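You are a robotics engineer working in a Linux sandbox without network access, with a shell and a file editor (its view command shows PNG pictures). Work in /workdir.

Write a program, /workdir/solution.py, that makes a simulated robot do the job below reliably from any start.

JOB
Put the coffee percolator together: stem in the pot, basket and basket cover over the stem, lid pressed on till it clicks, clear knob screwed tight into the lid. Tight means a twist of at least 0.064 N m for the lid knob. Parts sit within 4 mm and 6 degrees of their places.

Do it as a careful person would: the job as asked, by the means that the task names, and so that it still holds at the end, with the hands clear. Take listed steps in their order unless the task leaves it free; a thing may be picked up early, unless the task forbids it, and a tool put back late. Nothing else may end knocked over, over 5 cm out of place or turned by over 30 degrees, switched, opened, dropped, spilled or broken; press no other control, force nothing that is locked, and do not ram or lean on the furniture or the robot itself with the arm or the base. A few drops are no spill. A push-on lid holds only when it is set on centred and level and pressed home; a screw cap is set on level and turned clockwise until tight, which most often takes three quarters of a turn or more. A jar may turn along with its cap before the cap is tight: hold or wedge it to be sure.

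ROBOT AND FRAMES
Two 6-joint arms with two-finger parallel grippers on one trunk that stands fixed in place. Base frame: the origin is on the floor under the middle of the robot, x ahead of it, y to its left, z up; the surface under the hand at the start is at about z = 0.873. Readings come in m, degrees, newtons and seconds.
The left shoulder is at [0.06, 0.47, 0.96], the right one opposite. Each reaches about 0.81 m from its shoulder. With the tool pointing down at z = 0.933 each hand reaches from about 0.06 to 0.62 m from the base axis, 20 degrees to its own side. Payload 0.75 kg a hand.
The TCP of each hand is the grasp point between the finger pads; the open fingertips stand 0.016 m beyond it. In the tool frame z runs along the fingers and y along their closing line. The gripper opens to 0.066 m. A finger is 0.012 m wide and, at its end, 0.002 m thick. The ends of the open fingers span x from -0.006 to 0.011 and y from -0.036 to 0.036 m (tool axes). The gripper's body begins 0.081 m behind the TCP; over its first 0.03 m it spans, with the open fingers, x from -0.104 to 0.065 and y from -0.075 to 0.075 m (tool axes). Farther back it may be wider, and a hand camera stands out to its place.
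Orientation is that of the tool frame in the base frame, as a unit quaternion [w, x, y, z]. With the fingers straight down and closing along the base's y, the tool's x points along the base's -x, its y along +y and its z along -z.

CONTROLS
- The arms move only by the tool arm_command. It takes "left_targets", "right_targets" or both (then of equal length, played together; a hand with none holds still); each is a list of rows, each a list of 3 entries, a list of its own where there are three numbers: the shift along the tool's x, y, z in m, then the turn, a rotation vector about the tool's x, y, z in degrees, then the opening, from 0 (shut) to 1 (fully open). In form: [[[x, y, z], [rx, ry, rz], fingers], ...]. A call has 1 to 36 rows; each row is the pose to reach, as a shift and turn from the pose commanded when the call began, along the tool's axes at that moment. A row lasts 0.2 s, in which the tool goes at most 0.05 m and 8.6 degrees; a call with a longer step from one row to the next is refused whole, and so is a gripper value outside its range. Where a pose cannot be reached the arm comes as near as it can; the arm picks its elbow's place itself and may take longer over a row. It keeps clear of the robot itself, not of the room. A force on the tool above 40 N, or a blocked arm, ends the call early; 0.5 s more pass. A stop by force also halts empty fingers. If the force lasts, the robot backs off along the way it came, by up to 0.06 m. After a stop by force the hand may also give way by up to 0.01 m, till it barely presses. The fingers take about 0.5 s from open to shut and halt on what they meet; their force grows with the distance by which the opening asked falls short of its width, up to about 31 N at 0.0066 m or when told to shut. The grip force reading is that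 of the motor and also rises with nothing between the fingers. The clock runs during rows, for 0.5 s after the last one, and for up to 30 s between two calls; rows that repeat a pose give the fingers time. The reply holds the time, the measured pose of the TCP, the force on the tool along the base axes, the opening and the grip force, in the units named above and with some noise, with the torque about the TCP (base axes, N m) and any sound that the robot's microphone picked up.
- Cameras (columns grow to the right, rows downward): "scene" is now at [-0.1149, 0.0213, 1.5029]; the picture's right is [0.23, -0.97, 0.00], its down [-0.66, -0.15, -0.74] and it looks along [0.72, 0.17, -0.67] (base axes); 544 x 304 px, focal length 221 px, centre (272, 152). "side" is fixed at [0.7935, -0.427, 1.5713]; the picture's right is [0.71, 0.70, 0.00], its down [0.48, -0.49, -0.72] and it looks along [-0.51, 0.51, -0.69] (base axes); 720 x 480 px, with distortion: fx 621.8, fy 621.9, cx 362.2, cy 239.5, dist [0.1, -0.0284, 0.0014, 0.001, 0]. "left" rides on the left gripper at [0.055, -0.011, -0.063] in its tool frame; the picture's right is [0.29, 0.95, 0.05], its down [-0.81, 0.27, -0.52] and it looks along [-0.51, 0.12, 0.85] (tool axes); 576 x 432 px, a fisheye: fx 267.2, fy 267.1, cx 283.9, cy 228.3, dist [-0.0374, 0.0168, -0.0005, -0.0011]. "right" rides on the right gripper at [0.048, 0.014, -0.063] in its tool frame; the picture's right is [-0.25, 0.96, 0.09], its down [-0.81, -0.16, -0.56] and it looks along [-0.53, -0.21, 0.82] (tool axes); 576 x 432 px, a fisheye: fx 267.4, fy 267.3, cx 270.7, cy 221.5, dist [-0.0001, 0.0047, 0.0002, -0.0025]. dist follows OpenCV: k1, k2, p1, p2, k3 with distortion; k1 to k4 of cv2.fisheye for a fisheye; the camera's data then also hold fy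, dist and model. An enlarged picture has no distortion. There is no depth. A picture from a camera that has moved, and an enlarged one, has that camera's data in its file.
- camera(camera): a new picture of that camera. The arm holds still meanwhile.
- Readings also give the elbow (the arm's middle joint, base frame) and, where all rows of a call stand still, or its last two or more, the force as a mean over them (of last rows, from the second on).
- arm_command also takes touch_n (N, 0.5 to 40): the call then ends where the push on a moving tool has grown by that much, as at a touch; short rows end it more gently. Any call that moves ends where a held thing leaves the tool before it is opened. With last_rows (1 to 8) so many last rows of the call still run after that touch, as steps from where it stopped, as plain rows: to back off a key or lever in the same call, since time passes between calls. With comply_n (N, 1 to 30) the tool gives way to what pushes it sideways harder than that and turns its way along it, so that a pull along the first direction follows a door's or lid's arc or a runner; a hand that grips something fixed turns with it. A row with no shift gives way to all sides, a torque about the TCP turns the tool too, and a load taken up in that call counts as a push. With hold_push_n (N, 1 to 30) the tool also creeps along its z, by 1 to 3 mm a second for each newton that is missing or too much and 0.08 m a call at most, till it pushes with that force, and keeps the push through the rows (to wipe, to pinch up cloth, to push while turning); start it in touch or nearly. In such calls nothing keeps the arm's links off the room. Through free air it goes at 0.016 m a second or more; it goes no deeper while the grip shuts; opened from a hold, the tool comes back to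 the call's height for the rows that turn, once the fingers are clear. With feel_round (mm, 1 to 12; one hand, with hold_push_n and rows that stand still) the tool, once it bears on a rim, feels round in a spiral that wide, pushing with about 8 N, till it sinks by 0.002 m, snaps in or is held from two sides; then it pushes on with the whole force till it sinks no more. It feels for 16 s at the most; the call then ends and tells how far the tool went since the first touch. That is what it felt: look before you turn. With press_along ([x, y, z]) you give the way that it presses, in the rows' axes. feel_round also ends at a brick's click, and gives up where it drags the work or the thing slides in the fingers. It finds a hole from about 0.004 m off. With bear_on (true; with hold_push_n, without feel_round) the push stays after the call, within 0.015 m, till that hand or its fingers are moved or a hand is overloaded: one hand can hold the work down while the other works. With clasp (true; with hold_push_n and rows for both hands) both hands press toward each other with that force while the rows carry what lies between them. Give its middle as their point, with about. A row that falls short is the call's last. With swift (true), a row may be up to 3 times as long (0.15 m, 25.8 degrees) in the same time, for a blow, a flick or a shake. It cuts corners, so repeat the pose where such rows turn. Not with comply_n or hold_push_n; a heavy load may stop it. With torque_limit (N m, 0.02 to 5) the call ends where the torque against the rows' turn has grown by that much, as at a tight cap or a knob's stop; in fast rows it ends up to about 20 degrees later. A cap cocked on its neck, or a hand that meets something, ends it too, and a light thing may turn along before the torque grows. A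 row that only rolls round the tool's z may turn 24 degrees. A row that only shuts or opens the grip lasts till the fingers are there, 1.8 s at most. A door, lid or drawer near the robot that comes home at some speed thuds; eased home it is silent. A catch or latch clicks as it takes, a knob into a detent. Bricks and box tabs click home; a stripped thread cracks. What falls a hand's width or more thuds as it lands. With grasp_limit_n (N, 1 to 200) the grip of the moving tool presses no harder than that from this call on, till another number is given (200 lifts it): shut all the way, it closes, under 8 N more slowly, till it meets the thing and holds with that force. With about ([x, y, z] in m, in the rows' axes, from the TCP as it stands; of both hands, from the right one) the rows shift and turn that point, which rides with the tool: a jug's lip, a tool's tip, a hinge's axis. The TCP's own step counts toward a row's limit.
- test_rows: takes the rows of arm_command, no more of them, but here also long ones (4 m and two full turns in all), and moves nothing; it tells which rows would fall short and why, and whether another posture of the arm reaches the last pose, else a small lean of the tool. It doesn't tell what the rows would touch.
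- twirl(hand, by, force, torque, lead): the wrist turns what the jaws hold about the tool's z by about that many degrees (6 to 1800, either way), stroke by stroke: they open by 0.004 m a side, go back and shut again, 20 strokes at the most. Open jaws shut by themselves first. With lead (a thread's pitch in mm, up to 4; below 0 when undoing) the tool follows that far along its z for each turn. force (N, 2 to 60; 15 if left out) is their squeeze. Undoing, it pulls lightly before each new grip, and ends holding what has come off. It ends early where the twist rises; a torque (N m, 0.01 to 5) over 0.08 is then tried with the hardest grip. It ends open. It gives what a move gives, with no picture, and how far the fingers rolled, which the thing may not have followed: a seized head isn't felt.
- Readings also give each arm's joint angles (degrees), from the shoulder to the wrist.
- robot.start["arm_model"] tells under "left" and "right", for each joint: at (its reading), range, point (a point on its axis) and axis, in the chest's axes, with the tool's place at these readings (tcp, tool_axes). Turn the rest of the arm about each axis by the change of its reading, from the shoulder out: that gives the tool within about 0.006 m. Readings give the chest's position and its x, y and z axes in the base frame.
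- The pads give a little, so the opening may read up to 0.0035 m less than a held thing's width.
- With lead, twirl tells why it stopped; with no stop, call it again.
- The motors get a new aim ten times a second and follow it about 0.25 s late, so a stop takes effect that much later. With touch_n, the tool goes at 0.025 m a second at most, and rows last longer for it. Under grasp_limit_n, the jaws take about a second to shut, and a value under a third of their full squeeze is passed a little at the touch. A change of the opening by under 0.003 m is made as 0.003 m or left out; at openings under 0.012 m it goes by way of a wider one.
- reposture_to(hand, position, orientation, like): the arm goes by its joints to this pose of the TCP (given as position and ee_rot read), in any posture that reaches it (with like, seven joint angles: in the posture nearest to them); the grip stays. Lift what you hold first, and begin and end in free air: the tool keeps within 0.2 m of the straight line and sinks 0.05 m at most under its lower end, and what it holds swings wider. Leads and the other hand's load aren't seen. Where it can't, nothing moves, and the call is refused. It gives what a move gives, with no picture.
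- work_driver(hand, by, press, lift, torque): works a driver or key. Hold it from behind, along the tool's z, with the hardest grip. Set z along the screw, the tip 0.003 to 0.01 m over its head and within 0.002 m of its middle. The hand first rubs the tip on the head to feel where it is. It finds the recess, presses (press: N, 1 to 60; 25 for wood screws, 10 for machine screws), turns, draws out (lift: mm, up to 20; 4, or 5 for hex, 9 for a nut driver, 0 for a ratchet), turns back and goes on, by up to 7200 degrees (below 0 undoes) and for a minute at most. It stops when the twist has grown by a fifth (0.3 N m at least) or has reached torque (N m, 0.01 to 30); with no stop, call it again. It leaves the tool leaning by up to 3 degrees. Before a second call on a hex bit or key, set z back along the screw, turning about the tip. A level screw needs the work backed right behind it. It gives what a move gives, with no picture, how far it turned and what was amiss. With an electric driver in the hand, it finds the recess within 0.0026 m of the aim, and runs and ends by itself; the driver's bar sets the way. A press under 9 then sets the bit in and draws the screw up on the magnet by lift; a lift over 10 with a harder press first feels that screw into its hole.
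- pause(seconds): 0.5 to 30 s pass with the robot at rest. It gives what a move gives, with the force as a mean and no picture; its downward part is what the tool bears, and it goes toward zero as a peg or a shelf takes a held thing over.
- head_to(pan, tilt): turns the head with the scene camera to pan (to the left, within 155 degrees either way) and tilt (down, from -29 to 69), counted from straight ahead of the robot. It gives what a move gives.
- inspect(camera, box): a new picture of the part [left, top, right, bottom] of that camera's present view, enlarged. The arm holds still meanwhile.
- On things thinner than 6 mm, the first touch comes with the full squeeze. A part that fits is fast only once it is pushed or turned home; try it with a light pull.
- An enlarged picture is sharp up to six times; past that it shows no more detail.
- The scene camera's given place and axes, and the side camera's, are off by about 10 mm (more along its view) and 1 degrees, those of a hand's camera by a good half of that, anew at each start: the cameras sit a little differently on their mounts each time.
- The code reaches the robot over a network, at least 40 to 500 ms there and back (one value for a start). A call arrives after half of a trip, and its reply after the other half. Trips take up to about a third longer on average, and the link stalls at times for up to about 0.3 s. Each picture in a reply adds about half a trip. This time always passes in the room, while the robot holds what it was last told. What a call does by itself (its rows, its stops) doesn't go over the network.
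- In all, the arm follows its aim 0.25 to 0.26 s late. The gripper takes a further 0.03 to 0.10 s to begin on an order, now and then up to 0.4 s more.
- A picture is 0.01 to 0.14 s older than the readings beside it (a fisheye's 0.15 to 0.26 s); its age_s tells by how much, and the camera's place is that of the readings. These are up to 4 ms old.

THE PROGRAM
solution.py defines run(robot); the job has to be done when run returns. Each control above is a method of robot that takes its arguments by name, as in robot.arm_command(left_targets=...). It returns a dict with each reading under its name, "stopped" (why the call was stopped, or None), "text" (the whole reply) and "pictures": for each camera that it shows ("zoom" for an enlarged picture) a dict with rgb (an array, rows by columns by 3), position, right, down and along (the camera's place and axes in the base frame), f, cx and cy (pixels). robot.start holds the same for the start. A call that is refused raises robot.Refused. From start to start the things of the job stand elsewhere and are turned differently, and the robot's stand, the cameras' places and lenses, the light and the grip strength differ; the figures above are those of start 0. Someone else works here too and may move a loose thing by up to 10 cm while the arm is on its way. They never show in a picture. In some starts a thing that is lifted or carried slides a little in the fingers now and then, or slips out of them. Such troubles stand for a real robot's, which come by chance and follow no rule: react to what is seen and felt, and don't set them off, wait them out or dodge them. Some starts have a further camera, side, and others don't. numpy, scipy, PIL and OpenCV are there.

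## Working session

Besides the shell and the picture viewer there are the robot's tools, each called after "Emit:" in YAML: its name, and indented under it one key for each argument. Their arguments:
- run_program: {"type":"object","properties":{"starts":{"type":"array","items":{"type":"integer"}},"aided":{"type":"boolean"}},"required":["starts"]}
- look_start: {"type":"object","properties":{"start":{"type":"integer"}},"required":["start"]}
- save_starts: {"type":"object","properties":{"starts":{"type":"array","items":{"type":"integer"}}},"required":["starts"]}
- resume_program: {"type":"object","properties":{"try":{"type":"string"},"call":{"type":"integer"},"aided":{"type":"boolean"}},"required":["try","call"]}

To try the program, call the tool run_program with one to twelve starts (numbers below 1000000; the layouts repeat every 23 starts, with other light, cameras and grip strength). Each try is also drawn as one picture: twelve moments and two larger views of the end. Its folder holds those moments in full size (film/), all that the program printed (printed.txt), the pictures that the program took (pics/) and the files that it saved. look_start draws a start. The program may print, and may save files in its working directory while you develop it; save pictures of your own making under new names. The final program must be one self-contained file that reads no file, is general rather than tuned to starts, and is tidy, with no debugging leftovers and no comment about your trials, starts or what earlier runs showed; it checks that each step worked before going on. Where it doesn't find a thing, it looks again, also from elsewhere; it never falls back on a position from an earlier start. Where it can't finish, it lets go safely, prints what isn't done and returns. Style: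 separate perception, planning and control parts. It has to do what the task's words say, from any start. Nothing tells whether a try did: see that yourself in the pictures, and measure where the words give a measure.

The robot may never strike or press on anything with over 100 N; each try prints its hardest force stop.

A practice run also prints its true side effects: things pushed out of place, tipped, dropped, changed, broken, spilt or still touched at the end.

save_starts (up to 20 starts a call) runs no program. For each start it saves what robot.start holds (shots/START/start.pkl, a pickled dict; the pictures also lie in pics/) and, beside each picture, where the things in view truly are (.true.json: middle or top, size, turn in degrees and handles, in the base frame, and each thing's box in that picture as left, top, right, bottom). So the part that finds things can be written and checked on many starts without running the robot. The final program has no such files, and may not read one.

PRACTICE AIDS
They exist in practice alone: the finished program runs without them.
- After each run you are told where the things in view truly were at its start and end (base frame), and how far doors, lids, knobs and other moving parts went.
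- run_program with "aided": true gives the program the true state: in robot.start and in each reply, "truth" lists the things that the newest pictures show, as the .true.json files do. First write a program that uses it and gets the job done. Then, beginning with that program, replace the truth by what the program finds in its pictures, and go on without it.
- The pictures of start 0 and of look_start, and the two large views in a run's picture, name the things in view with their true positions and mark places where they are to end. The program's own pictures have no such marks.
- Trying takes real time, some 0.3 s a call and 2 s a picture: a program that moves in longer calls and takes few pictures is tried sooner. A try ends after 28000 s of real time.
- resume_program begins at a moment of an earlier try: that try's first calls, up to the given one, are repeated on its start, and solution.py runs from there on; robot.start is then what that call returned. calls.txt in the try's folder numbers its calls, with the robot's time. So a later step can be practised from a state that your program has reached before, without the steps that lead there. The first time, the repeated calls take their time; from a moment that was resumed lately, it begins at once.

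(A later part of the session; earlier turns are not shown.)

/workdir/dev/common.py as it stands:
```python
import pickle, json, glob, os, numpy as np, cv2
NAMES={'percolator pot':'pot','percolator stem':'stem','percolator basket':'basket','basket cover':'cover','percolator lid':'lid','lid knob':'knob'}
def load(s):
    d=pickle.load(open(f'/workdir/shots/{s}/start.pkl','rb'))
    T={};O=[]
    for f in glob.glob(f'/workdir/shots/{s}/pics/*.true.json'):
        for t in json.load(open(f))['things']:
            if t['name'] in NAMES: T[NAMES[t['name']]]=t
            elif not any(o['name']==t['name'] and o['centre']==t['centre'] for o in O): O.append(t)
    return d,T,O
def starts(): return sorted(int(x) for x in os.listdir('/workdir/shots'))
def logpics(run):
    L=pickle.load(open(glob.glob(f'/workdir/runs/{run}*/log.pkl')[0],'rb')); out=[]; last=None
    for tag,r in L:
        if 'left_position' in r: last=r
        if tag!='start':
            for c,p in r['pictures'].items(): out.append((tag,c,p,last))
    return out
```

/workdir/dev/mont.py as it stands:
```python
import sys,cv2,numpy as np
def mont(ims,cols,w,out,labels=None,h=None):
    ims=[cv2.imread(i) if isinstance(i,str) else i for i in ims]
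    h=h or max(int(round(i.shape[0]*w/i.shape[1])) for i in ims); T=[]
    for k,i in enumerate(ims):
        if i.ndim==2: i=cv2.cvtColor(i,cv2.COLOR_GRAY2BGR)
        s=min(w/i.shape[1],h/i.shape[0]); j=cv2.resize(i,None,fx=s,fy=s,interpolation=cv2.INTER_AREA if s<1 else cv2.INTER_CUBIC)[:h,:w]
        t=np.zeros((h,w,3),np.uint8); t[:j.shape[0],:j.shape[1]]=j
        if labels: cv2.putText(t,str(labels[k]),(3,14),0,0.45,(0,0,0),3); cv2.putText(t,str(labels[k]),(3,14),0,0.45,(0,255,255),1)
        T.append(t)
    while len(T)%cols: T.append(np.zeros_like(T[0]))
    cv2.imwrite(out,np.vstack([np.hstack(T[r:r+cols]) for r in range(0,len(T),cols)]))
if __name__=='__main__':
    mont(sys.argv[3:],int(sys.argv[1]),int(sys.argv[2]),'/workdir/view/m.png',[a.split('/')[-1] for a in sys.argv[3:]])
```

Emit:
run_program:
  starts: [0,15]
  aided: true

```text
start 0: the program ran to its end; ended at 132 s after 109 calls; force stops 0; side effects: none; picture: runs/005_start0/film.png
truly, at the start (base frame, m): percolator pot middle [0.541, 0.065, 0.941], turned -45.0 degrees; percolator stem middle [0.358, 0.275, 0.945], turned -163.0 degrees; percolator basket middle [0.449, -0.141, 0.896], turned 26.0 degrees; basket cover middle [0.395, 0.148, 0.883], turned -98.0 degrees; percolator lid middle [0.489, 0.288, 0.89], turned -48.0 degrees; lid knob middle [0.339, 0.007, 0.888], turned 55.0 degrees; tea bag middle [0.582, -0.167, 0.877]; tea strainer middle [0.342, -0.152, 0.735], turned -86.0 degrees; tea bag middle [0.572, -0.231, 0.877]; wooden spoon middle [0.343, 0.15, 0.72], turned -94.0 degrees; dial middle [0.667, 0.213, 0.921], turned to 0.0 degrees (shut 0.0, open 355.0); utensil drawer middle [0.419, 0.024, 0.744], slid to 0.0425 (shut 0.0, open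 0.36); kitchen timer middle [0.667, 0.213, 0.891], turned -82.0 degrees
truly, at the end (base frame, m): percolator pot middle [0.541, 0.065, 0.941], turned -45.0 degrees; percolator stem middle [0.358, 0.275, 0.945], turned -163.0 degrees; percolator basket middle [0.449, -0.141, 0.896], turned 26.0 degrees; basket cover middle [0.395, 0.148, 0.883], turned -98.0 degrees; percolator lid middle [0.489, 0.288, 0.89], turned -48.0 degrees; lid knob middle [0.339, 0.007, 0.888], turned 55.0 degrees; dial middle [0.667, 0.213, 0.921], turned to 0.0 degrees (shut 0.0, open 355.0); enamel mug middle [0.551, -0.372, 0.912], turned 152.0 degrees; kitchen timer middle [0.667, 0.213, 0.891], turned -82.0 degrees; utensil drawer middle [0.419, 0.024, 0.744], slid to 0.0425 (shut 0.0, open 0.36); tea bag middle [0.572, -0.231, 0.877]; wooden spoon middle [0.343, 0.15, 0.72], turned -94.0 degrees; salt shaker middle [0.729, 0.152, 0.917], turned -93.0 degrees; tea bag middle [0.582, -0.167, 0.877]; cereal bowl middle [0.749, 0.018, 0.909], turned -66.0 degrees; pepper shaker middle [0.747, 0.244, 0.917], turned -96.0 degrees
truly, parts that move: dial turns from 0 (shut) to 355 (open) degrees: 0 at the start, 0 to 0 on the way, 0 at the end; utensil drawer slides from 0 (shut) to 360 (open) mm: 42.5 at the start, 42.5 to 42.5 on the way, 42.5 at the end
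, -0.03] 106.7
[-0.7, 0.7, 0] 1 [ 0.7 -0.4 -2.7] [45.7, 34.6, 0.0, 35.4, -0.1, 110.1, 0.3] [6.3, -5.7, 3.7] [0.05, 0.05, -0.04] 107.6
[-0.7, 0.7, 0] 1 [-0.5  0.2 -4.7] [45.8, 34.7, 0.0, 36.4, -0.1, 109.7, 0.3] [8.9, -8.9, 5.1] [0.04, 0.01, -0.06] 108.5
[-0.7, 0.7, 0] 1 [-0.4  0.3 -1.3] [45.8, 34.4, 0.0, 37.0, -0.1, 109.4, 0.3] [9.7, -9.1, 4.4] [0.1, 0.05, -0.08] 109.5
[-0.7, 0.7, 0] 1 [-0.4  0.4  0.1] [45.8, 34.2, 0.0, 37.3, -0.1, 109.3, 0.3] [9.3, -9.4, 4.9] [0.11, 0.04, -0.05] 110.4
[-0.7, 0.7, 0] 1 [-1.3  0.2  0.5] [45.8, 33.8, 0.0, 38.0, -0.1, 109.0, 0.4] [10.1, -9.2, 4.8] [0.09, 0.03, -0.06] 111.4
[-0.7, 0.7, 0] 1 [-1.2  1.3  0.2] [45.9, 33.1, 0.0, 39.2, -0.1, 108.5, 0.4] [9.4, -8.2, 5.5] [0.08, 0.02, -0.06] 112.3
[-0.7, 0.7, 0] 1 [-0.6  0.4 -0.4] [45.9, 32.8, 0.0, 39.8, -0.1, 108.2, 0.4] [10.1, -10.2, 5.1] [0.05, 0.01, -0.04] 113.3
[-0.7, 0.7, 0] 1 [-1.   1.1 -0.6] [45.9, 32.3, 0.0, 40.8, -0.1, 107.8, 0.4] [8.8, -9.3, 3.8] [0.1, 0.03, -0.05] 114.3
[-0.7, 0.7, 0] 1 [-0.8  0.8  0.9] [45.9, 31.8, 0.0, 41.4, -0.1, 107.6, 0.4] [10.3, -9.3, 4.9] [0.11, 0.02, -0.06] 115.3
[0, 0, -10] 1 [-0.4  0.2 -9.7] [45.9, 30.8, 0.0, 45.2, 0.0, 104.9, 0.4] [8.7, -9.7, 4.6] [0.09, 0.05, -0.02] 116.2
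[0, 0, 10] 1 [-2.3  1.8  9.6] [45.9, 30.7, 0.0, 43.4, 0.0, 106.7, 0.5] [-3.7, 3.6, -3.9] [-0.03, -0.09, -0.06] 117.2
[7.0, 7.0, 0] 1 [2.7 2.8 4.1] [45.5, 30.7, 0.0, 42.6, 0.0, 107.1, -0.2] [-6.4, 5.5, -4.8] [-0.04, -0.09, 0.07] 118.1
[-7.0, -7.0, 0] 1 [-1.9 -3.   0.7] [45.9, 30.7, 0.0, 42.4, 0.0, 107.1, 0.4] [-1.9, 3.6, -1.6] [0.05, 0.02, -0.07] 119.1
[7.0, -7.0, 0] 1 [ 5.4 -6.5  1.6] [45.9, 33.9, 0.0, 36.5, 0.0, 109.7, 0.4] [-7.3, 8.9, -5.1] [-0.03, -0.07, -0.03] 120.0
[-7.0, 7.0, 0] 1 [-3.6  3.9 -7.6] [46.0, 31.9, 0.0, 41.6, 0.0, 107.3, 0.4] [9.5, -8.7, 4.3] [0.05, 0.02, -0.03] 121.0
[0, 0, -10] 5 [-0.6  0.7 -8.7] [46.0, 30.9, 0.0, 45.1, 0.0, 104.9, 0.4] [8.9, -8.9, 4.9] [0.02, 0.06, -0.06] 122.9
[0, 0, 10] 5 [-2.   1.7 13.5] [46.0, 30.7, 0.0, 42.6, 0.0, 107.1, 0.4] [-5.4, 5.7, -4.5] [-0.05, -0.05, 0.0] 124.7
[7.0, 7.0, 0] 5 [3.2 3.6 3.2] [45.4, 30.7, 0.0, 42.1, 0.0, 107.4, -0.2] [-6.9, 6.2, -5.4] [0.0, -0.06, 0.07] 126.4
[-7.0, -7.0, 0] 5 [-1.9 -2.4  0.7] [45.7, 30.7, 0.0, 41.9, 0.0, 107.5, 0.2] [-3.5, 3.3, -1.5] [0.09, 0.01, -0.09] 128.2
[7.0, -7.0, 0] 5 [ 6.8 -6.8 -0.4] [45.7, 34.3, 0.0, 35.6, -0.1, 110.1, 0.3] [-8.3, 8.1, -5.0] [-0.07, -0.05, -0.03] 130.2
[-7.0, 7.0, 0] 5 [-4.4  4.3 -6.9] [45.8, 32.1, 0.0, 41.0, 0.0, 107.7, 0.3] [8.7, -8.6, 3.7] [0.05, 0.0, -0.04] 131.9

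start 15: the program ran to its end; ended at 83 s after 86 calls; force stops 0; side effects: none; picture: runs/005_start15/film.png
truly, at the start (base frame, m): percolator pot middle [0.59, 0.018, 0.944], turned -24.0 degrees; percolator stem middle [0.379, 0.159, 0.948], turned -89.0 degrees; percolator basket middle [0.483, 0.264, 0.898], turned -80.0 degrees; basket cover middle [0.396, 0.061, 0.886], turned 73.0 degrees; percolator lid middle [0.45, -0.244, 0.893], turned 68.0 degrees; lid knob middle [0.384, -0.036, 0.89], turned -172.0 degrees
truly, at the end (base frame, m): percolator pot middle [0.59, 0.018, 0.944], turned -24.0 degrees; percolator stem middle [0.379, 0.159, 0.948], turned -89.0 degrees; percolator basket middle [0.483, 0.264, 0.898], turned -80.0 degrees; basket cover middle [0.396, 0.061, 0.886], turned 73.0 degrees; percolator lid middle [0.45, -0.244, 0.893], turned 68.0 degrees; lid knob middle [0.384, -0.036, 0.89], turned -172.0 degrees; dial middle [0.668, 0.141, 0.924], turned to 0.0 degrees (shut 0.0, open 355.0); kitchen timer middle [0.668, 0.141, 0.893], turned -98.0 degrees; enamel mug middle [0.594, -0.38, 0.918], turned -167.0 degrees; utensil drawer middle [0.503, -0.035, 0.747], slid to 0.0 (shut 0.0, open 0.36); tea bag middle [0.629, -0.278, 0.879]; tea bag middle [0.635, -0.214, 0.879]; salt shaker middle [0.77, 0.136, 0.924], turned -108.0 degrees; pepper shaker middle [0.776, 0.205, 0.919], turned -93.0 degrees; dish brush middle [0.739, 0.264, 0.894], turned -3.0 degrees
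truly, parts that move: utensil drawer slides from 0 (shut) to 360 (open) mm: 0 at the start, 0 to 0 on the way, 0 at the end; dial turns from 0 (shut) to 355 (open) degrees: 0 at the start, 0 to 0 on the way, 0 at the end
3, 0.5] [-4.8, 5.4, -3.2] [0.02, -0.02, -0.04] 61.8
[-0.7, 0.7, 0] 1 [ 0.2 -0.3 -0.1] [45.5, 32.4, 0.0, 40.6, 0.3, 107.2, 0.5] [2.1, -1.4, 0.5] [0.06, 0.01, -0.06] 62.6
[-0.7, 0.7, 0] 1 [ 0.2  0.2 -1.6] [45.5, 32.4, 0.0, 41.0, 0.3, 106.9, 0.5] [6.0, -5.6, 4.7] [0.04, 0.04, -0.09] 63.4
[-0.7, 0.7, 0] 1 [-0.3  0.4 -3.1] [45.5, 32.3, 0.0, 41.8, 0.3, 106.6, 0.5] [7.6, -7.2, 3.6] [0.04, 0.02, -0.05] 64.1
[-0.7, 0.7, 0] 1 [-1.   0.7 -2.9] [45.5, 32.0, 0.0, 42.9, 0.3, 106.1, 0.5] [9.0, -8.4, 3.6] [0.05, 0.01, -0.06] 65.0
[-0.7, 0.7, 0] 1 [-0.3  0.4 -0.1] [45.5, 32.0, 0.0, 42.9, 0.3, 106.2, 0.5] [7.4, -7.0, 2.7] [0.03, -0.02, -0.07] 65.8
[-0.7, 0.7, 0] 1 [-0.7  0.8  1.5] [45.5, 31.4, 0.0, 43.6, 0.3, 105.9, 0.5] [9.2, -8.2, 5.9] [0.07, 0.07, -0.07] 66.5
[-0.7, 0.7, 0] 1 [ 0.   0.  -0.1] [45.5, 31.4, 0.0, 43.6, 0.3, 105.9, 0.5] [9.6, -8.6, 5.1] [0.04, 0.06, -0.05] 67.3
[-0.7, 0.7, 0] 1 [-1.   1.  -0.2] [45.5, 30.9, 0.0, 44.5, 0.3, 105.5, 0.5] [9.8, -8.9, 4.9] [0.05, 0.04, -0.03] 68.1
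[-0.7, 0.7, 0] 1 [-0.7  1.1 -0.9] [45.5, 30.5, 0.0, 45.4, 0.3, 105.1, 0.5] [9.2, -8.8, 3.7] [0.06, 0.04, -0.07] 68.8
[0, 0, -10] 1 [ 0.2 -0.2 -9.5] [45.5, 30.0, 0.0, 48.2, 0.3, 102.9, 0.5] [9.4, -9.8, 3.8] [0.06, 0.02, -0.05] 69.6
[0, 0, 10] 1 [-2.3  2.1  9.7] [45.5, 30.0, 0.0, 46.2, 0.3, 105.0, 0.5] [-2.7, 2.9, -4.4] [-0.03, -0.04, -0.04] 70.5
[7.0, 7.0, 0] 1 [4.3 4.1 1.1] [44.8, 30.0, 0.0, 46.0, 0.3, 105.2, 0.0] [-1.1, 1.1, -1.4] [0.02, 0.05, 0.1] 71.2
[-7.0, -7.0, 0] 1 [-4.8 -4.7  0.1] [45.6, 30.0, 0.0, 46.1, 0.3, 105.1, 0.5] [-1.6, 1.8, -2.1] [0.04, 0.0, -0.06] 72.0
[7.0, -7.0, 0] 1 [ 5.7 -6.2  6.4] [45.6, 32.5, 0.0, 40.4, 0.3, 107.5, 0.5] [-8.2, 7.5, -5.7] [-0.01, -0.07, -0.05] 72.8
[-7.0, 7.0, 0] 1 [-3.7  3.9 -6.4] [45.6, 30.7, 0.0, 44.7, 0.3, 105.4, 0.5] [9.8, -9.7, 4.8] [0.04, 0.01, -0.1] 73.5
[0, 0, -10] 5 [-0.4  0.4 -9.6] [45.6, 29.7, 0.0, 48.3, 0.3, 102.9, 0.5] [9.5, -8.0, 3.2] [0.03, 0.03, -0.07] 75.1
[0, 0, 10] 5 [-1.8  1.9 11. ] [45.6, 29.8, 0.0, 45.9, 0.3, 105.2, 0.5] [-4.2, 4.8, -3.8] [-0.03, -0.08, -0.08] 76.7
[7.0, 7.0, 0] 5 [4.4 4.4 0.2] [44.9, 29.9, 0.0, 45.9, 0.3, 105.2, 0.0] [-2.7, 1.1, -3.1] [0.0, -0.07, 0.09] 78.2
[-7.0, -7.0, 0] 5 [-3.3 -4.2  0.1] [45.5, 29.8, 0.0, 45.9, 0.3, 105.0, 0.5] [2.8, -2.6, 0.5] [0.03, 0.02, -0.06] 79.8
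[7.0, -7.0, 0] 5 [ 5.6 -5.9  5.5] [45.5, 32.6, 0.0, 40.2, 0.3, 107.6, 0.5] [-8.3, 9.2, -5.2] [-0.04, -0.07, -0.08] 81.3
[-7.0, 7.0, 0] 5 [-4.   3.9 -8. ] [45.5, 30.6, 0.0, 45.0, 0.3, 105.3, 0.5] [9.5, -9.2, 4.6] [0.08, 0.04, -0.04] 82.9
```

```bash
cd /workdir; python3 - <<E
import sys; sys.path.insert(0,'dev')
from common import *
from mont import mont
P=logpics('005_start0')+logpics('005_start15')
sel=[0,1,2,4,5,7,8,9,10]
mont([P[i][2]['rgb'][::-1,::-1,::-1].copy() for i in sel],3,500,'view/m.png',[f'{i} {P[i][0]}' for i in sel])
E
grep '^\[' runs/005_start0/printed.txt | head -43 | cut -c1-105
```

```text
[0, 0, 0] 1 [ 0.1 -0.1 -0.2] [46.5, 30.5, 0.0, 42.2, -0.1, 107.4, 0.8] [-9.1, 7.7, -5.2] [-0.02, -0.1, 0.
[0, 0, 0] 1 [0. 0. 0.] [46.5, 30.5, 0.0, 42.2, -0.1, 107.4, 0.8] [-7.7, 6.8, -5.6] [-0.02, -0.09, 0.08] 5
[0, 0, -1] 1 [ 0.2 -0.1 -0.8] [46.5, 30.6, 0.0, 42.2, -0.1, 107.4, 0.8] [-6.6, 6.2, -4.4] [0.08, 0.02, 0.
[0, 0, -1] 1 [ 0.7 -0.8  0.1] [46.5, 30.6, 0.0, 42.2, -0.1, 107.1, 0.8] [-1.5, 0.7, 0.6] [0.08, 0.02, 0.0
[0, 0, -1] 1 [ 0.8 -0.7 -2.8] [46.5, 30.6, 0.0, 42.7, -0.1, 106.5, 0.8] [3.2, -3.5, 3.9] [0.07, 0.02, 0.0
[0, 0, -1] 1 [-0.3  0.  -2.8] [46.5, 30.6, 0.0, 43.3, -0.1, 106.2, 0.8] [3.8, -5.2, 3.0] [0.09, 0.0, 0.09
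[0, 0, -1] 1 [ 0.   0.2 -2.6] [46.5, 30.6, 0.0, 43.8, -0.1, 105.9, 0.8] [4.6, -6.2, 3.4] [0.08, 0.05, 0.0
[0, 0, -1] 1 [ 0.  -0.1 -2. ] [46.5, 30.6, 0.0, 44.2, -0.1, 105.7, 0.8] [3.2, -4.3, 2.6] [0.05, 0.01, 0.0
[0, 0, -1] 1 [ 0.3 -0.2 -1.1] [46.5, 30.6, 0.0, 44.4, -0.1, 105.5, 0.8] [7.2, -6.8, 3.2] [0.04, 0.03, 0.0
[0, 0, -1] 1 [-0.2 -0.2 -1.9] [46.5, 30.6, 0.0, 44.8, -0.1, 105.2, 0.8] [1.8, -2.3, 0.9] [0.02, 0.01, 0.0
[0, 0, -1] 1 [ 0.5 -0.4  0. ] [46.4, 30.6, 0.0, 44.8, -0.1, 105.1, 0.8] [6.2, -6.7, 4.4] [0.11, -0.01, 0.
[0, 0, -1] 1 [ 0.   0.1 -2.2] [46.4, 30.6, 0.0, 45.2, -0.1, 104.8, 0.8] [7.5, -7.7, 4.1] [0.05, 0.04, 0.0
[0, 0, 1] 1 [-0.1  0.   0. ] [46.4, 30.6, 0.0, 45.2, -0.1, 104.8, 0.8] [6.3, -8.7, 3.4] [0.09, 0.03, 0.07
[0, 0, 1] 1 [-0.3  0.5 -0.1] [46.4, 30.6, 0.0, 45.2, -0.1, 105.0, 0.8] [0.6, -1.0, -1.3] [-0.04, -0.08, 0
[0, 0, 1] 1 [0.1 0.4 0. ] [46.4, 30.6, 0.0, 45.2, -0.1, 105.1, 0.8] [2.4, -5.0, 0.6] [0.04, -0.02, 0.1] 7
[0, 0, 1] 1 [-0.4  0.6  3.7] [46.4, 30.6, 0.0, 44.6, -0.1, 105.6, 0.7] [-3.8, 3.8, -3.3] [-0.03, -0.05, 0
[0, 0, 1] 1 [0.  0.4 2.6] [46.4, 30.6, 0.0, 44.0, -0.1, 106.0, 0.7] [-5.6, 5.2, -4.1] [-0.02, -0.06, 0.05
[0, 0, 1] 1 [-0.2 -0.4  1.3] [46.4, 30.6, 0.0, 43.8, -0.1, 106.1, 0.7] [-5.3, 6.2, -4.7] [0.01, -0.07, 0.
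[0, 0, 1] 1 [-0.3  0.4  2.6] [46.4, 30.6, 0.0, 43.3, -0.1, 106.6, 0.7] [-6.3, 6.1, -4.7] [-0.05, -0.09, 0
[0, 0, 1] 1 [ 0.2 -0.3  3.9] [46.4, 30.6, 0.0, 42.5, -0.1, 107.0, 0.7] [-8.1, 7.1, -5.6] [0.0, -0.09, 0.0
[0, 0, 1] 1 [0. 0. 0.] [46.4, 30.6, 0.0, 42.5, -0.1, 107.0, 0.7] [-7.1, 8.0, -5.9] [-0.02, -0.07, 0.06] 7
[0, 0, 1] 1 [-0.2  0.1  0.1] [46.4, 30.6, 0.0, 42.5, -0.1, 107.1, 0.7] [-6.2, 6.4, -5.2] [-0.03, -0.1, 0.
[0.7, 0.7, 0] 1 [0.1 0.2 0.4] [46.4, 30.6, 0.0, 42.4, -0.1, 107.1, 0.7] [-7.3, 7.4, -5.3] [-0.04, -0.05, 
[0.7, 0.7, 0] 1 [1.  0.8 0. ] [46.2, 30.6, 0.0, 42.4, -0.1, 107.1, 0.6] [-2.8, 2.9, -1.3] [0.11, 0.0, 0.1
[0.7, 0.7, 0] 1 [1.3 1.1 0. ] [46.1, 30.6, 0.0, 42.4, -0.1, 107.0, 0.4] [-0.7, -0.4, 0.9] [0.11, 0.05, 0.
[0.7, 0.7, 0] 1 [0. 0. 0.] [46.1, 30.6, 0.0, 42.4, -0.1, 107.0, 0.4] [0.1, -0.6, 0.3] [0.09, 0.03, 0.09] 
[0.7, 0.7, 0] 1 [1.3 1.  0.1] [45.9, 30.6, 0.0, 42.4, -0.1, 107.0, 0.3] [-1.1, -0.9, 0.2] [0.03, -0.04, 0
[0.7, 0.7, 0] 1 [ 1.2  1.2 -0.2] [45.7, 30.6, 0.0, 42.4, -0.1, 107.0, 0.0] [-0.2, -0.2, 0.8] [-0.01, -0.0
[0.7, 0.7, 0] 1 [0.5 0.8 0.2] [45.6, 30.6, 0.0, 42.4, -0.1, 107.0, -0.1] [3.4, -4.8, 3.2] [0.06, 0.04, 0.
[0.7, 0.7, 0] 1 [ 0.2  0.8 -0.1] [45.5, 30.5, 0.0, 42.4, -0.1, 107.1, -0.2] [-7.5, 7.0, -4.7] [0.02, -0.0
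[0.7, 0.7, 0] 1 [0.2 0.3 0. ] [45.4, 30.6, 0.0, 42.4, -0.1, 107.2, -0.2] [-5.4, 4.0, -1.9] [0.02, -0.07, 
[0.7, 0.7, 0] 1 [1.  0.7 0. ] [45.3, 30.5, 0.0, 42.4, -0.1, 107.2, -0.3] [-2.6, 1.5, -1.0] [0.06, 0.02, 0
[-0.7, -0.7, 0] 1 [ 0.  -0.1  0. ] [45.3, 30.6, 0.0, 42.4, -0.1, 107.2, -0.3] [-0.2, -0.2, 0.5] [0.1, 0.0
[-0.7, -0.7, 0] 1 [0. 0. 0.] [45.3, 30.6, 0.0, 42.4, -0.1, 107.2, -0.3] [-3.1, 3.0, -2.6] [-0.01, -0.04, 
[-0.7, -0.7, 0] 1 [0. 0. 0.] [45.3, 30.6, 0.0, 42.4, -0.1, 107.2, -0.3] [-2.3, 3.6, -1.8] [0.0, -0.03, 0.
[-0.7, -0.7, 0] 1 [ 0.   0.  -0.1] [45.3, 30.6, 0.0, 42.4, -0.1, 107.2, -0.3] [-4.6, 5.2, -3.7] [-0.01, -
[-0.7, -0.7, 0] 1 [0.  0.  0.1] [45.3, 30.6, 0.0, 42.4, -0.1, 107.2, -0.3] [-0.6, 1.9, -0.9] [0.03, 0.01,
[-0.7, -0.7, 0] 1 [ 0.   0.  -0.1] [45.3, 30.6, 0.0, 42.4, -0.1, 107.2, -0.2] [-3.9, 5.0, -2.7] [0.0, -0.
[-0.7, -0.7, 0] 1 [-0.2  0.1  0.6] [45.3, 30.6, 0.0, 42.2, -0.1, 107.3, -0.2] [-7.7, 7.6, -5.7] [-0.02, -
[-0.7, -0.7, 0] 1 [-1.  -1.   0.2] [45.5, 30.6, 0.0, 42.1, -0.1, 107.3, 0.0] [-2.5, 3.1, -2.3] [0.09, 0.0
[-0.7, -0.7, 0] 1 [-0.2 -0.2  0. ] [45.5, 30.6, 0.0, 42.1, -0.1, 107.3, 0.0] [-6.8, 8.7, -5.9] [-0.04, -0
[-0.7, -0.7, 0] 1 [-1.1 -1.5  0.8] [45.7, 30.8, 0.0, 41.6, -0.1, 107.7, 0.2] [-7.8, 8.3, -5.1] [-0.04, -0
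[0.7, -0.7, 0] 1 [ 0.4 -0.4 -0.1] [45.7, 31.0, 0.0, 41.3, -0.1, 107.8, 0.2] [-6.7, 8.1, -5.0] [0.0, -0.06
```

View /workdir/view/m.png

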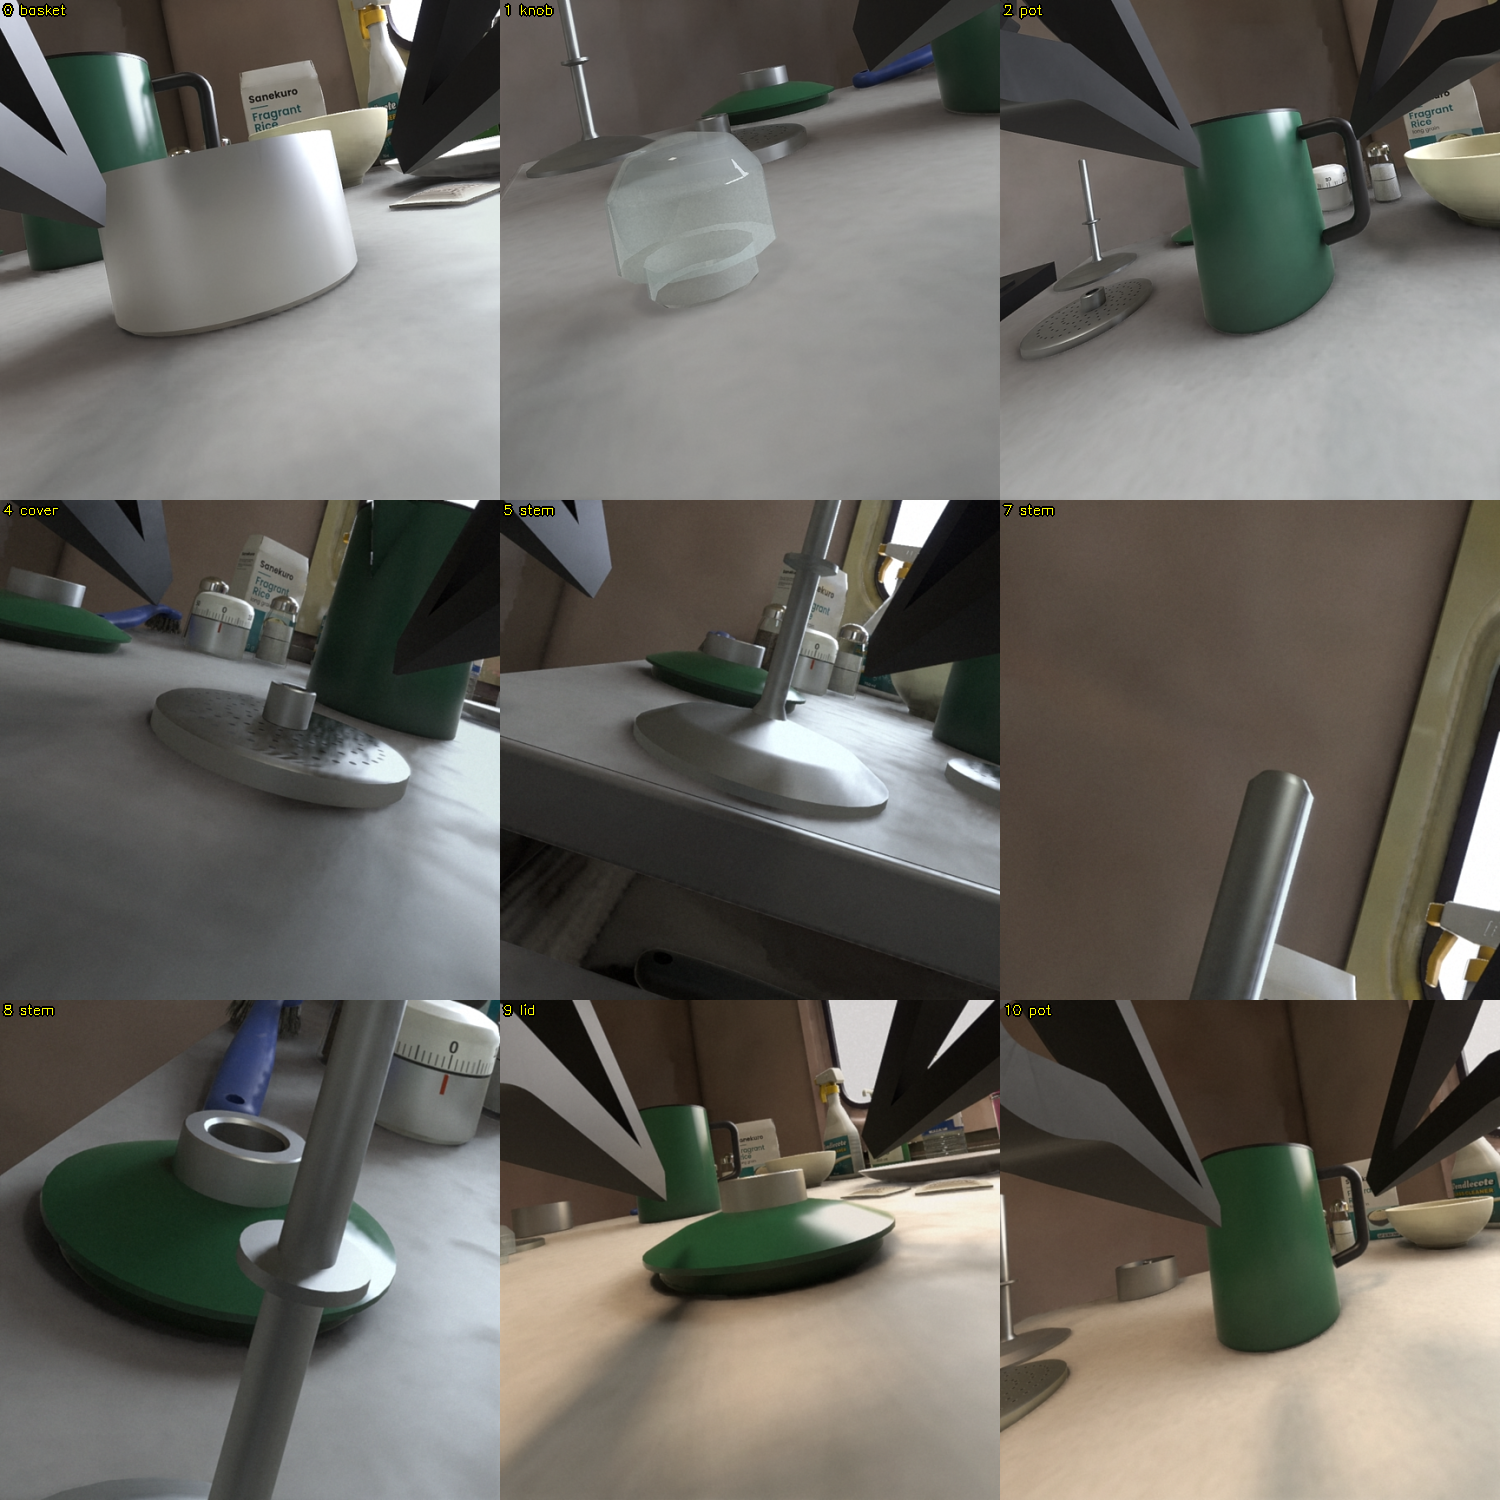

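```bash
cd /workdir; mkdir -p src; cat > dev/kin0.py <<'E'
import numpy as np
from scipy.spatial.transform import Rotation as Rot
def quat(q): return Rot.from_quat(list(q[1:])+[q[0]]).as_matrix()
class Kin:
    def __init__(s,start,h):
        m=start['arm_model'][h]; use=[0,1,3,4,5,6]; s.use=use
        s.at=np.radians(m['at'])[use]; s.pt=np.array(m['point'])[use]+[0,0,0.96]; s.ax=np.array(m['axis'])[use]; s.ax/=np.linalg.norm(s.ax,axis=1)[:,None]
        s.tcp=np.array(m['tcp'])+[0,0,0.96]; s.R=Rot.from_matrix(np.array(m['tool_axes']).T).as_matrix()
    def fk(s,q):
        R=np.eye(3); t=np.zeros(3); A=[];P=[]
        for a,p,d in zip(s.ax,s.pt,q-s.at):
            A.append(R@a);P.append(R@p+t); M=Rot.from_rotvec(a*d).as_matrix(); t=t+R@(p-M@p); R=R@M
        x=R@s.tcp+t; A=np.array(A)
        return x,R@s.R,np.r_[np.cross(A,x-np.array(P)).T,A.T]
    def ik(s,p,R,q):
        for i in range(8):
            x,M,J=s.fk(q); q=q+np.linalg.solve(J,np.r_[p-x,Rot.from_matrix(R@M.T).as_rotvec()])
        return q
E
python3 - <<'E'
import sys; sys.path.insert(0,'dev')
from common import *
from kin0 import *
np.set_printoptions(precision=2,suppress=True,linewidth=200)
ims=[]
for run in ('005_start0','005_start15'):
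    L=pickle.load(open(f'runs/{run}/log.pkl','rb')); K=Kin(L[0][1],'left')
    D=[[0,0,0]]*2
    for ax in ([0,0,-1],[0.7,0.7,0],[0.7,-0.7,0]):
        for sg in (1,-1): D+=[[sg*a for a in ax]]*10
    for i in range(2):
        for ax in ([0,0,-1],[0.7,0.7,0],[0.7,-0.7,0]):
            for sg in (10,-10): D.append([sg*a for a in ax])
    Rs=[r for t,r in L[-len(D):]]; C=np.cumsum(D,0)*1e-3+Rs[0]['left_position']; R0=quat(Rs[0]['left_ee_rot'])
    e=[]
    for t,r in L:
        if 'left_position' in r:
            x,M,J=K.fk(np.radians(r['left_joint angles'])[K.use]); e.append(np.r_[(x-r['left_position'])*1e3,Rot.from_matrix(M@quat(r['left_ee_rot']).T).as_rotvec(degrees=True)])
    print('fk err',np.mean(e,0),np.std(e,0))
    Q=[];QC=[];TAU=[]
    for c,r in zip(C,Rs):
        q0=np.radians(r['left_joint angles'])[K.use]; q=K.ik(np.array(r['left_position']),quat(r['left_ee_rot']),q0); qc=K.ik(c,R0,q0)
        Q.append(np.degrees(q));QC.append(np.degrees(qc)); TAU.append(K.fk(q)[2].T@np.r_[r['left_contact_force'],r['left_wrist_torque']])
    Q=np.array(Q);QC=np.array(QC);TAU=np.array(TAU)
    for j in (0,1,2,4,5):
        E=QC[:,j]-Q[:,j]; k=np.polyfit(E,TAU[:,j],1); print(j,'range e',E.min().round(2),E.max().round(2),'tau',TAU[:,j].min().round(2),TAU[:,j].max().round(2),'slope Nm/deg',k,'res',np.std(TAU[:,j]-np.polyval(k,E)).round(3))
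        if j==5: continue
        im=np.full((220,760,3),255,np.uint8)
        def pl(y,col): cv2.polylines(im,[np.c_[10+np.arange(len(y))*10,110-y].astype(np.int32)],False,col,1,cv2.LINE_AA)
        m=(E.max()+E.min())/2; pl(0*E,(200,200,200)); pl((E-m)*90,(255,0,0)); pl(-TAU[:,j]/abs(TAU[:,j]).max()*(E.max()-m)*90,(0,0,255)); pl(np.clip(np.r_[0,np.diff(Q[:,j])],-1,1)*90,(0,160,0))
        ims.append(im)
from mont import mont
mont([ims[i] for i in (0,4,1,5,2,6,3,7)],2,760,'view/m.png',[0,0,1,1,2,2,4,4])
E
```

```text
fk err [ 0.01 -0.   -0.07  0.02  0.   -0.  ] [0.23 0.28 0.3  0.06 0.06 0.07]
0 range e -0.14 0.87 tau -0.58 0.74 slope Nm/deg [-0.53  0.18] res 0.248
1 range e -1.91 0.26 tau -1.31 1.64 slope Nm/deg [1.2  0.97] res 0.675
2 range e -1.42 1.74 tau -2.98 2.85 slope Nm/deg [-1.93  0.99] res 1.759
4 range e -0.66 0.9 tau -2.81 2.37 slope Nm/deg [1.35 0.28] res 1.709
5 range e -0.28 0.6 tau -0.1 0.11 slope Nm/deg [-0.25  0.06] res 0.029
fk err [-0.14 -0.13  0.02 -0.01  0.01 -0.02] [0.18 0.17 0.35 0.07 0.05 0.03]
0 range e -0.16 0.53 tau -0.53 0.66 slope Nm/deg [-0.67  0.08] res 0.216
1 range e -1.93 0.09 tau -1.55 1.77 slope Nm/deg [1.11 1.04] res 0.737
2 range e -0.17 1.9 tau -3.09 3.09 slope Nm/deg [-3.55  2.69] res 0.9
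4 range e -0.63 0.13 tau -2.7 2.46 slope Nm/deg [6.15 1.42] res 1.284
5 range e -0.08 0.75 tau -0.12 0.13 slope Nm/deg [-0.25  0.09] res 0.028
```

View /workdir/view/m.png

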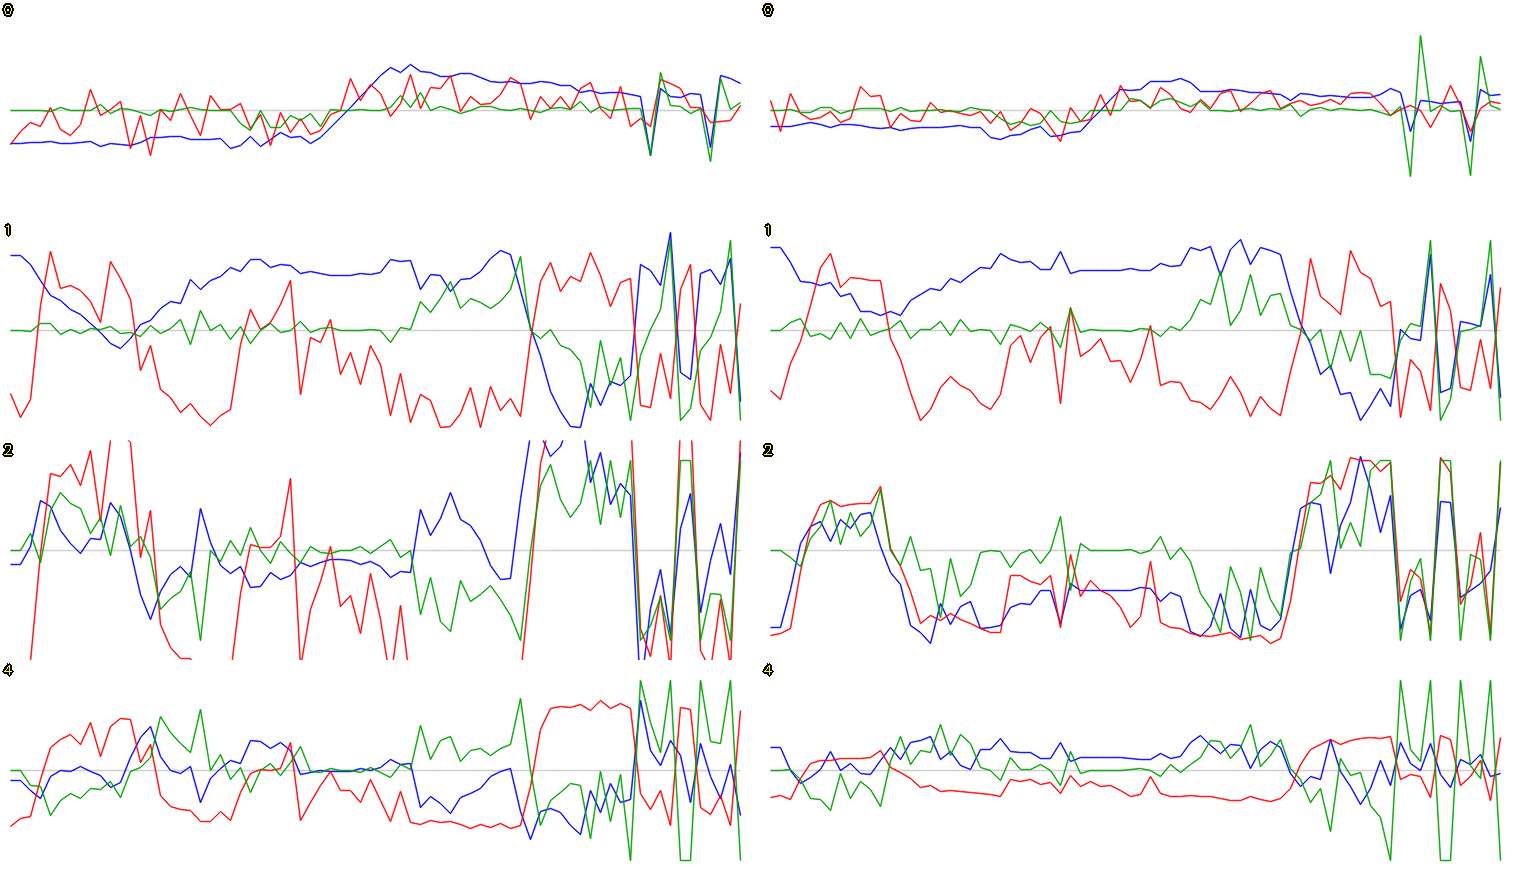

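```bash
cd /workdir; cat >> dev/kin0.py <<'E'
    def read(s,r,h):
        q=np.radians(r[h+'_joint angles'])[s.use]; x,M,J=s.fk(q); J=J[:3]
        return q+J.T@np.linalg.solve(J@J.T+np.eye(3)*(1e-4/5e-4)**2,np.array(r[h+'_position'])-x)
E
python3 - <<'E'
import sys; sys.path.insert(0,'dev')
from common import *
from kin0 import *
np.set_printoptions(precision=3,suppress=True,linewidth=200)
ims=[]
for run in ('005_start0','005_start15'):
    L=pickle.load(open(f'runs/{run}/log.pkl','rb')); K=Kin(L[0][1],'left')
    D=[[0,0,0]]*2
    for ax in ([0,0,-1],[0.7,0.7,0],[0.7,-0.7,0]):
        for sg in (1,-1): D+=[[sg*a for a in ax]]*10
    for i in range(2):
        for ax in ([0,0,-1],[0.7,0.7,0],[0.7,-0.7,0]):
            for sg in (10,-10): D.append([sg*a for a in ax])
    Rs=[r for t,r in L[-len(D):]]; C=np.cumsum(D,0)*1e-3+Rs[0]['left_position']; R0=Rot.from_matrix([quat(r['left_ee_rot']) for r in Rs]).mean().as_matrix()
    C+=np.mean([r['left_position'] for r in Rs],0)-C.mean(0)
    Q=[];QC=[];TAU=[];W=[]
    for c,r in zip(C,Rs):
        q=K.read(r,'left'); qc=K.ik(c,R0,q); J=K.fk(q)[2]
        Q.append(np.degrees(q));QC.append(np.degrees(qc)); TAU.append(np.r_[J[:3,:3].T@r['left_contact_force'],J[3:,3:].T@r['left_wrist_torque']]); W.append(np.r_[r['left_contact_force'],r['left_wrist_torque'],1])
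    Q=np.array(Q);QC=np.array(QC);TAU=np.array(TAU);W=np.array(W)
    for j in (0,1,2,4,5):
        E=QC[:,j]-Q[:,j]; k=np.polyfit(E,TAU[:,j],1); print(j,'range e',E.min().round(2),E.max().round(2),'tau',TAU[:,j].min().round(2),TAU[:,j].max().round(2),'slope Nm/deg',k,'res',np.std(TAU[:,j]-np.polyval(k,E)).round(3))
        w=np.linalg.lstsq(W,E,rcond=None)[0]; print('    ',w,np.std(E-W@w).round(3))
        if j==5: continue
        im=np.full((220,760,3),255,np.uint8)
        def pl(y,col): cv2.polylines(im,[np.c_[10+np.arange(len(y))*10,110-y].astype(np.int32)],False,col,1,cv2.LINE_AA)
        m=(E.max()+E.min())/2; pl(0*E,(200,200,200)); pl((E-m)*90,(255,0,0)); pl(-TAU[:,j]/abs(TAU[:,j]).max()*(E.max()-m)*90,(0,0,255)); pl(np.clip(np.r_[0,np.diff(Q[:,j])],-1,1)*90,(0,160,0))
        ims.append(im)
from mont import mont
mont([ims[i] for i in (0,4,1,5,2,6,3,7)],2,760,'view/m.png',[0,0,1,1,2,2,4,4])
E
```

```text
0 range e -0.51 0.48 tau -0.63 0.84 slope Nm/deg [-0.712 -0.008] res 0.253
     [ 0.009  0.025  0.033 -0.6   -0.243 -4.512  0.057] 0.114
1 range e -1.46 0.87 tau -1.38 1.76 slope Nm/deg [1.214 0.384] res 0.733
     [-0.092  0.078  0.145  0.209  1.088  1.631 -0.036] 0.216
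2 range e -1.43 1.5 tau -3.03 2.97 slope Nm/deg [-2.092  0.565] res 1.766
     [ 0.056  0.02   0.025  1.125 -0.686 -2.925  0.085] 0.419
4 range e -0.63 0.65 tau -0.12 0.11 slope Nm/deg [-0.059 -0.003] res 0.07
     [-0.008  0.01   0.014 -0.635  0.124  1.949 -0.023] 0.229
5 range e -0.43 0.41 tau -0.1 0.11 slope Nm/deg [-0.242  0.006] res 0.027
     [ 0.017  0.031  0.026 -0.393 -0.309 -3.225  0.03 ] 0.095
0 range e -0.35 0.32 tau -0.6 0.74 slope Nm/deg [-1.026 -0.031] res 0.214
     [ 0.03   0.027 -0.009 -0.126  0.6   -2.32   0.016] 0.072
1 range e -1.27 0.6 tau -1.65 1.82 slope Nm/deg [1.164 0.43 ] res 0.787
     [-0.112  0.046  0.11   2.071  0.514  0.355 -0.164] 0.151
2 range e -0.67 1.18 tau -3.19 3.15 slope Nm/deg [-3.771  0.779] res 0.877
     [-0.047 -0.034  0.164 -2.526  0.344 -1.031  0.28 ] 0.191
4 range e -0.35 0.25 tau -0.11 0.1 slope Nm/deg [-0.22  -0.003] res 0.054
     [ 0.02   0.018 -0.03   0.831 -0.437  0.347 -0.069] 0.106
5 range e -0.38 0.38 tau -0.12 0.13 slope Nm/deg [-0.25   0.005] res 0.025
     [ 0.024  0.012 -0.029  0.346  0.594 -3.454 -0.   ] 0.093
```

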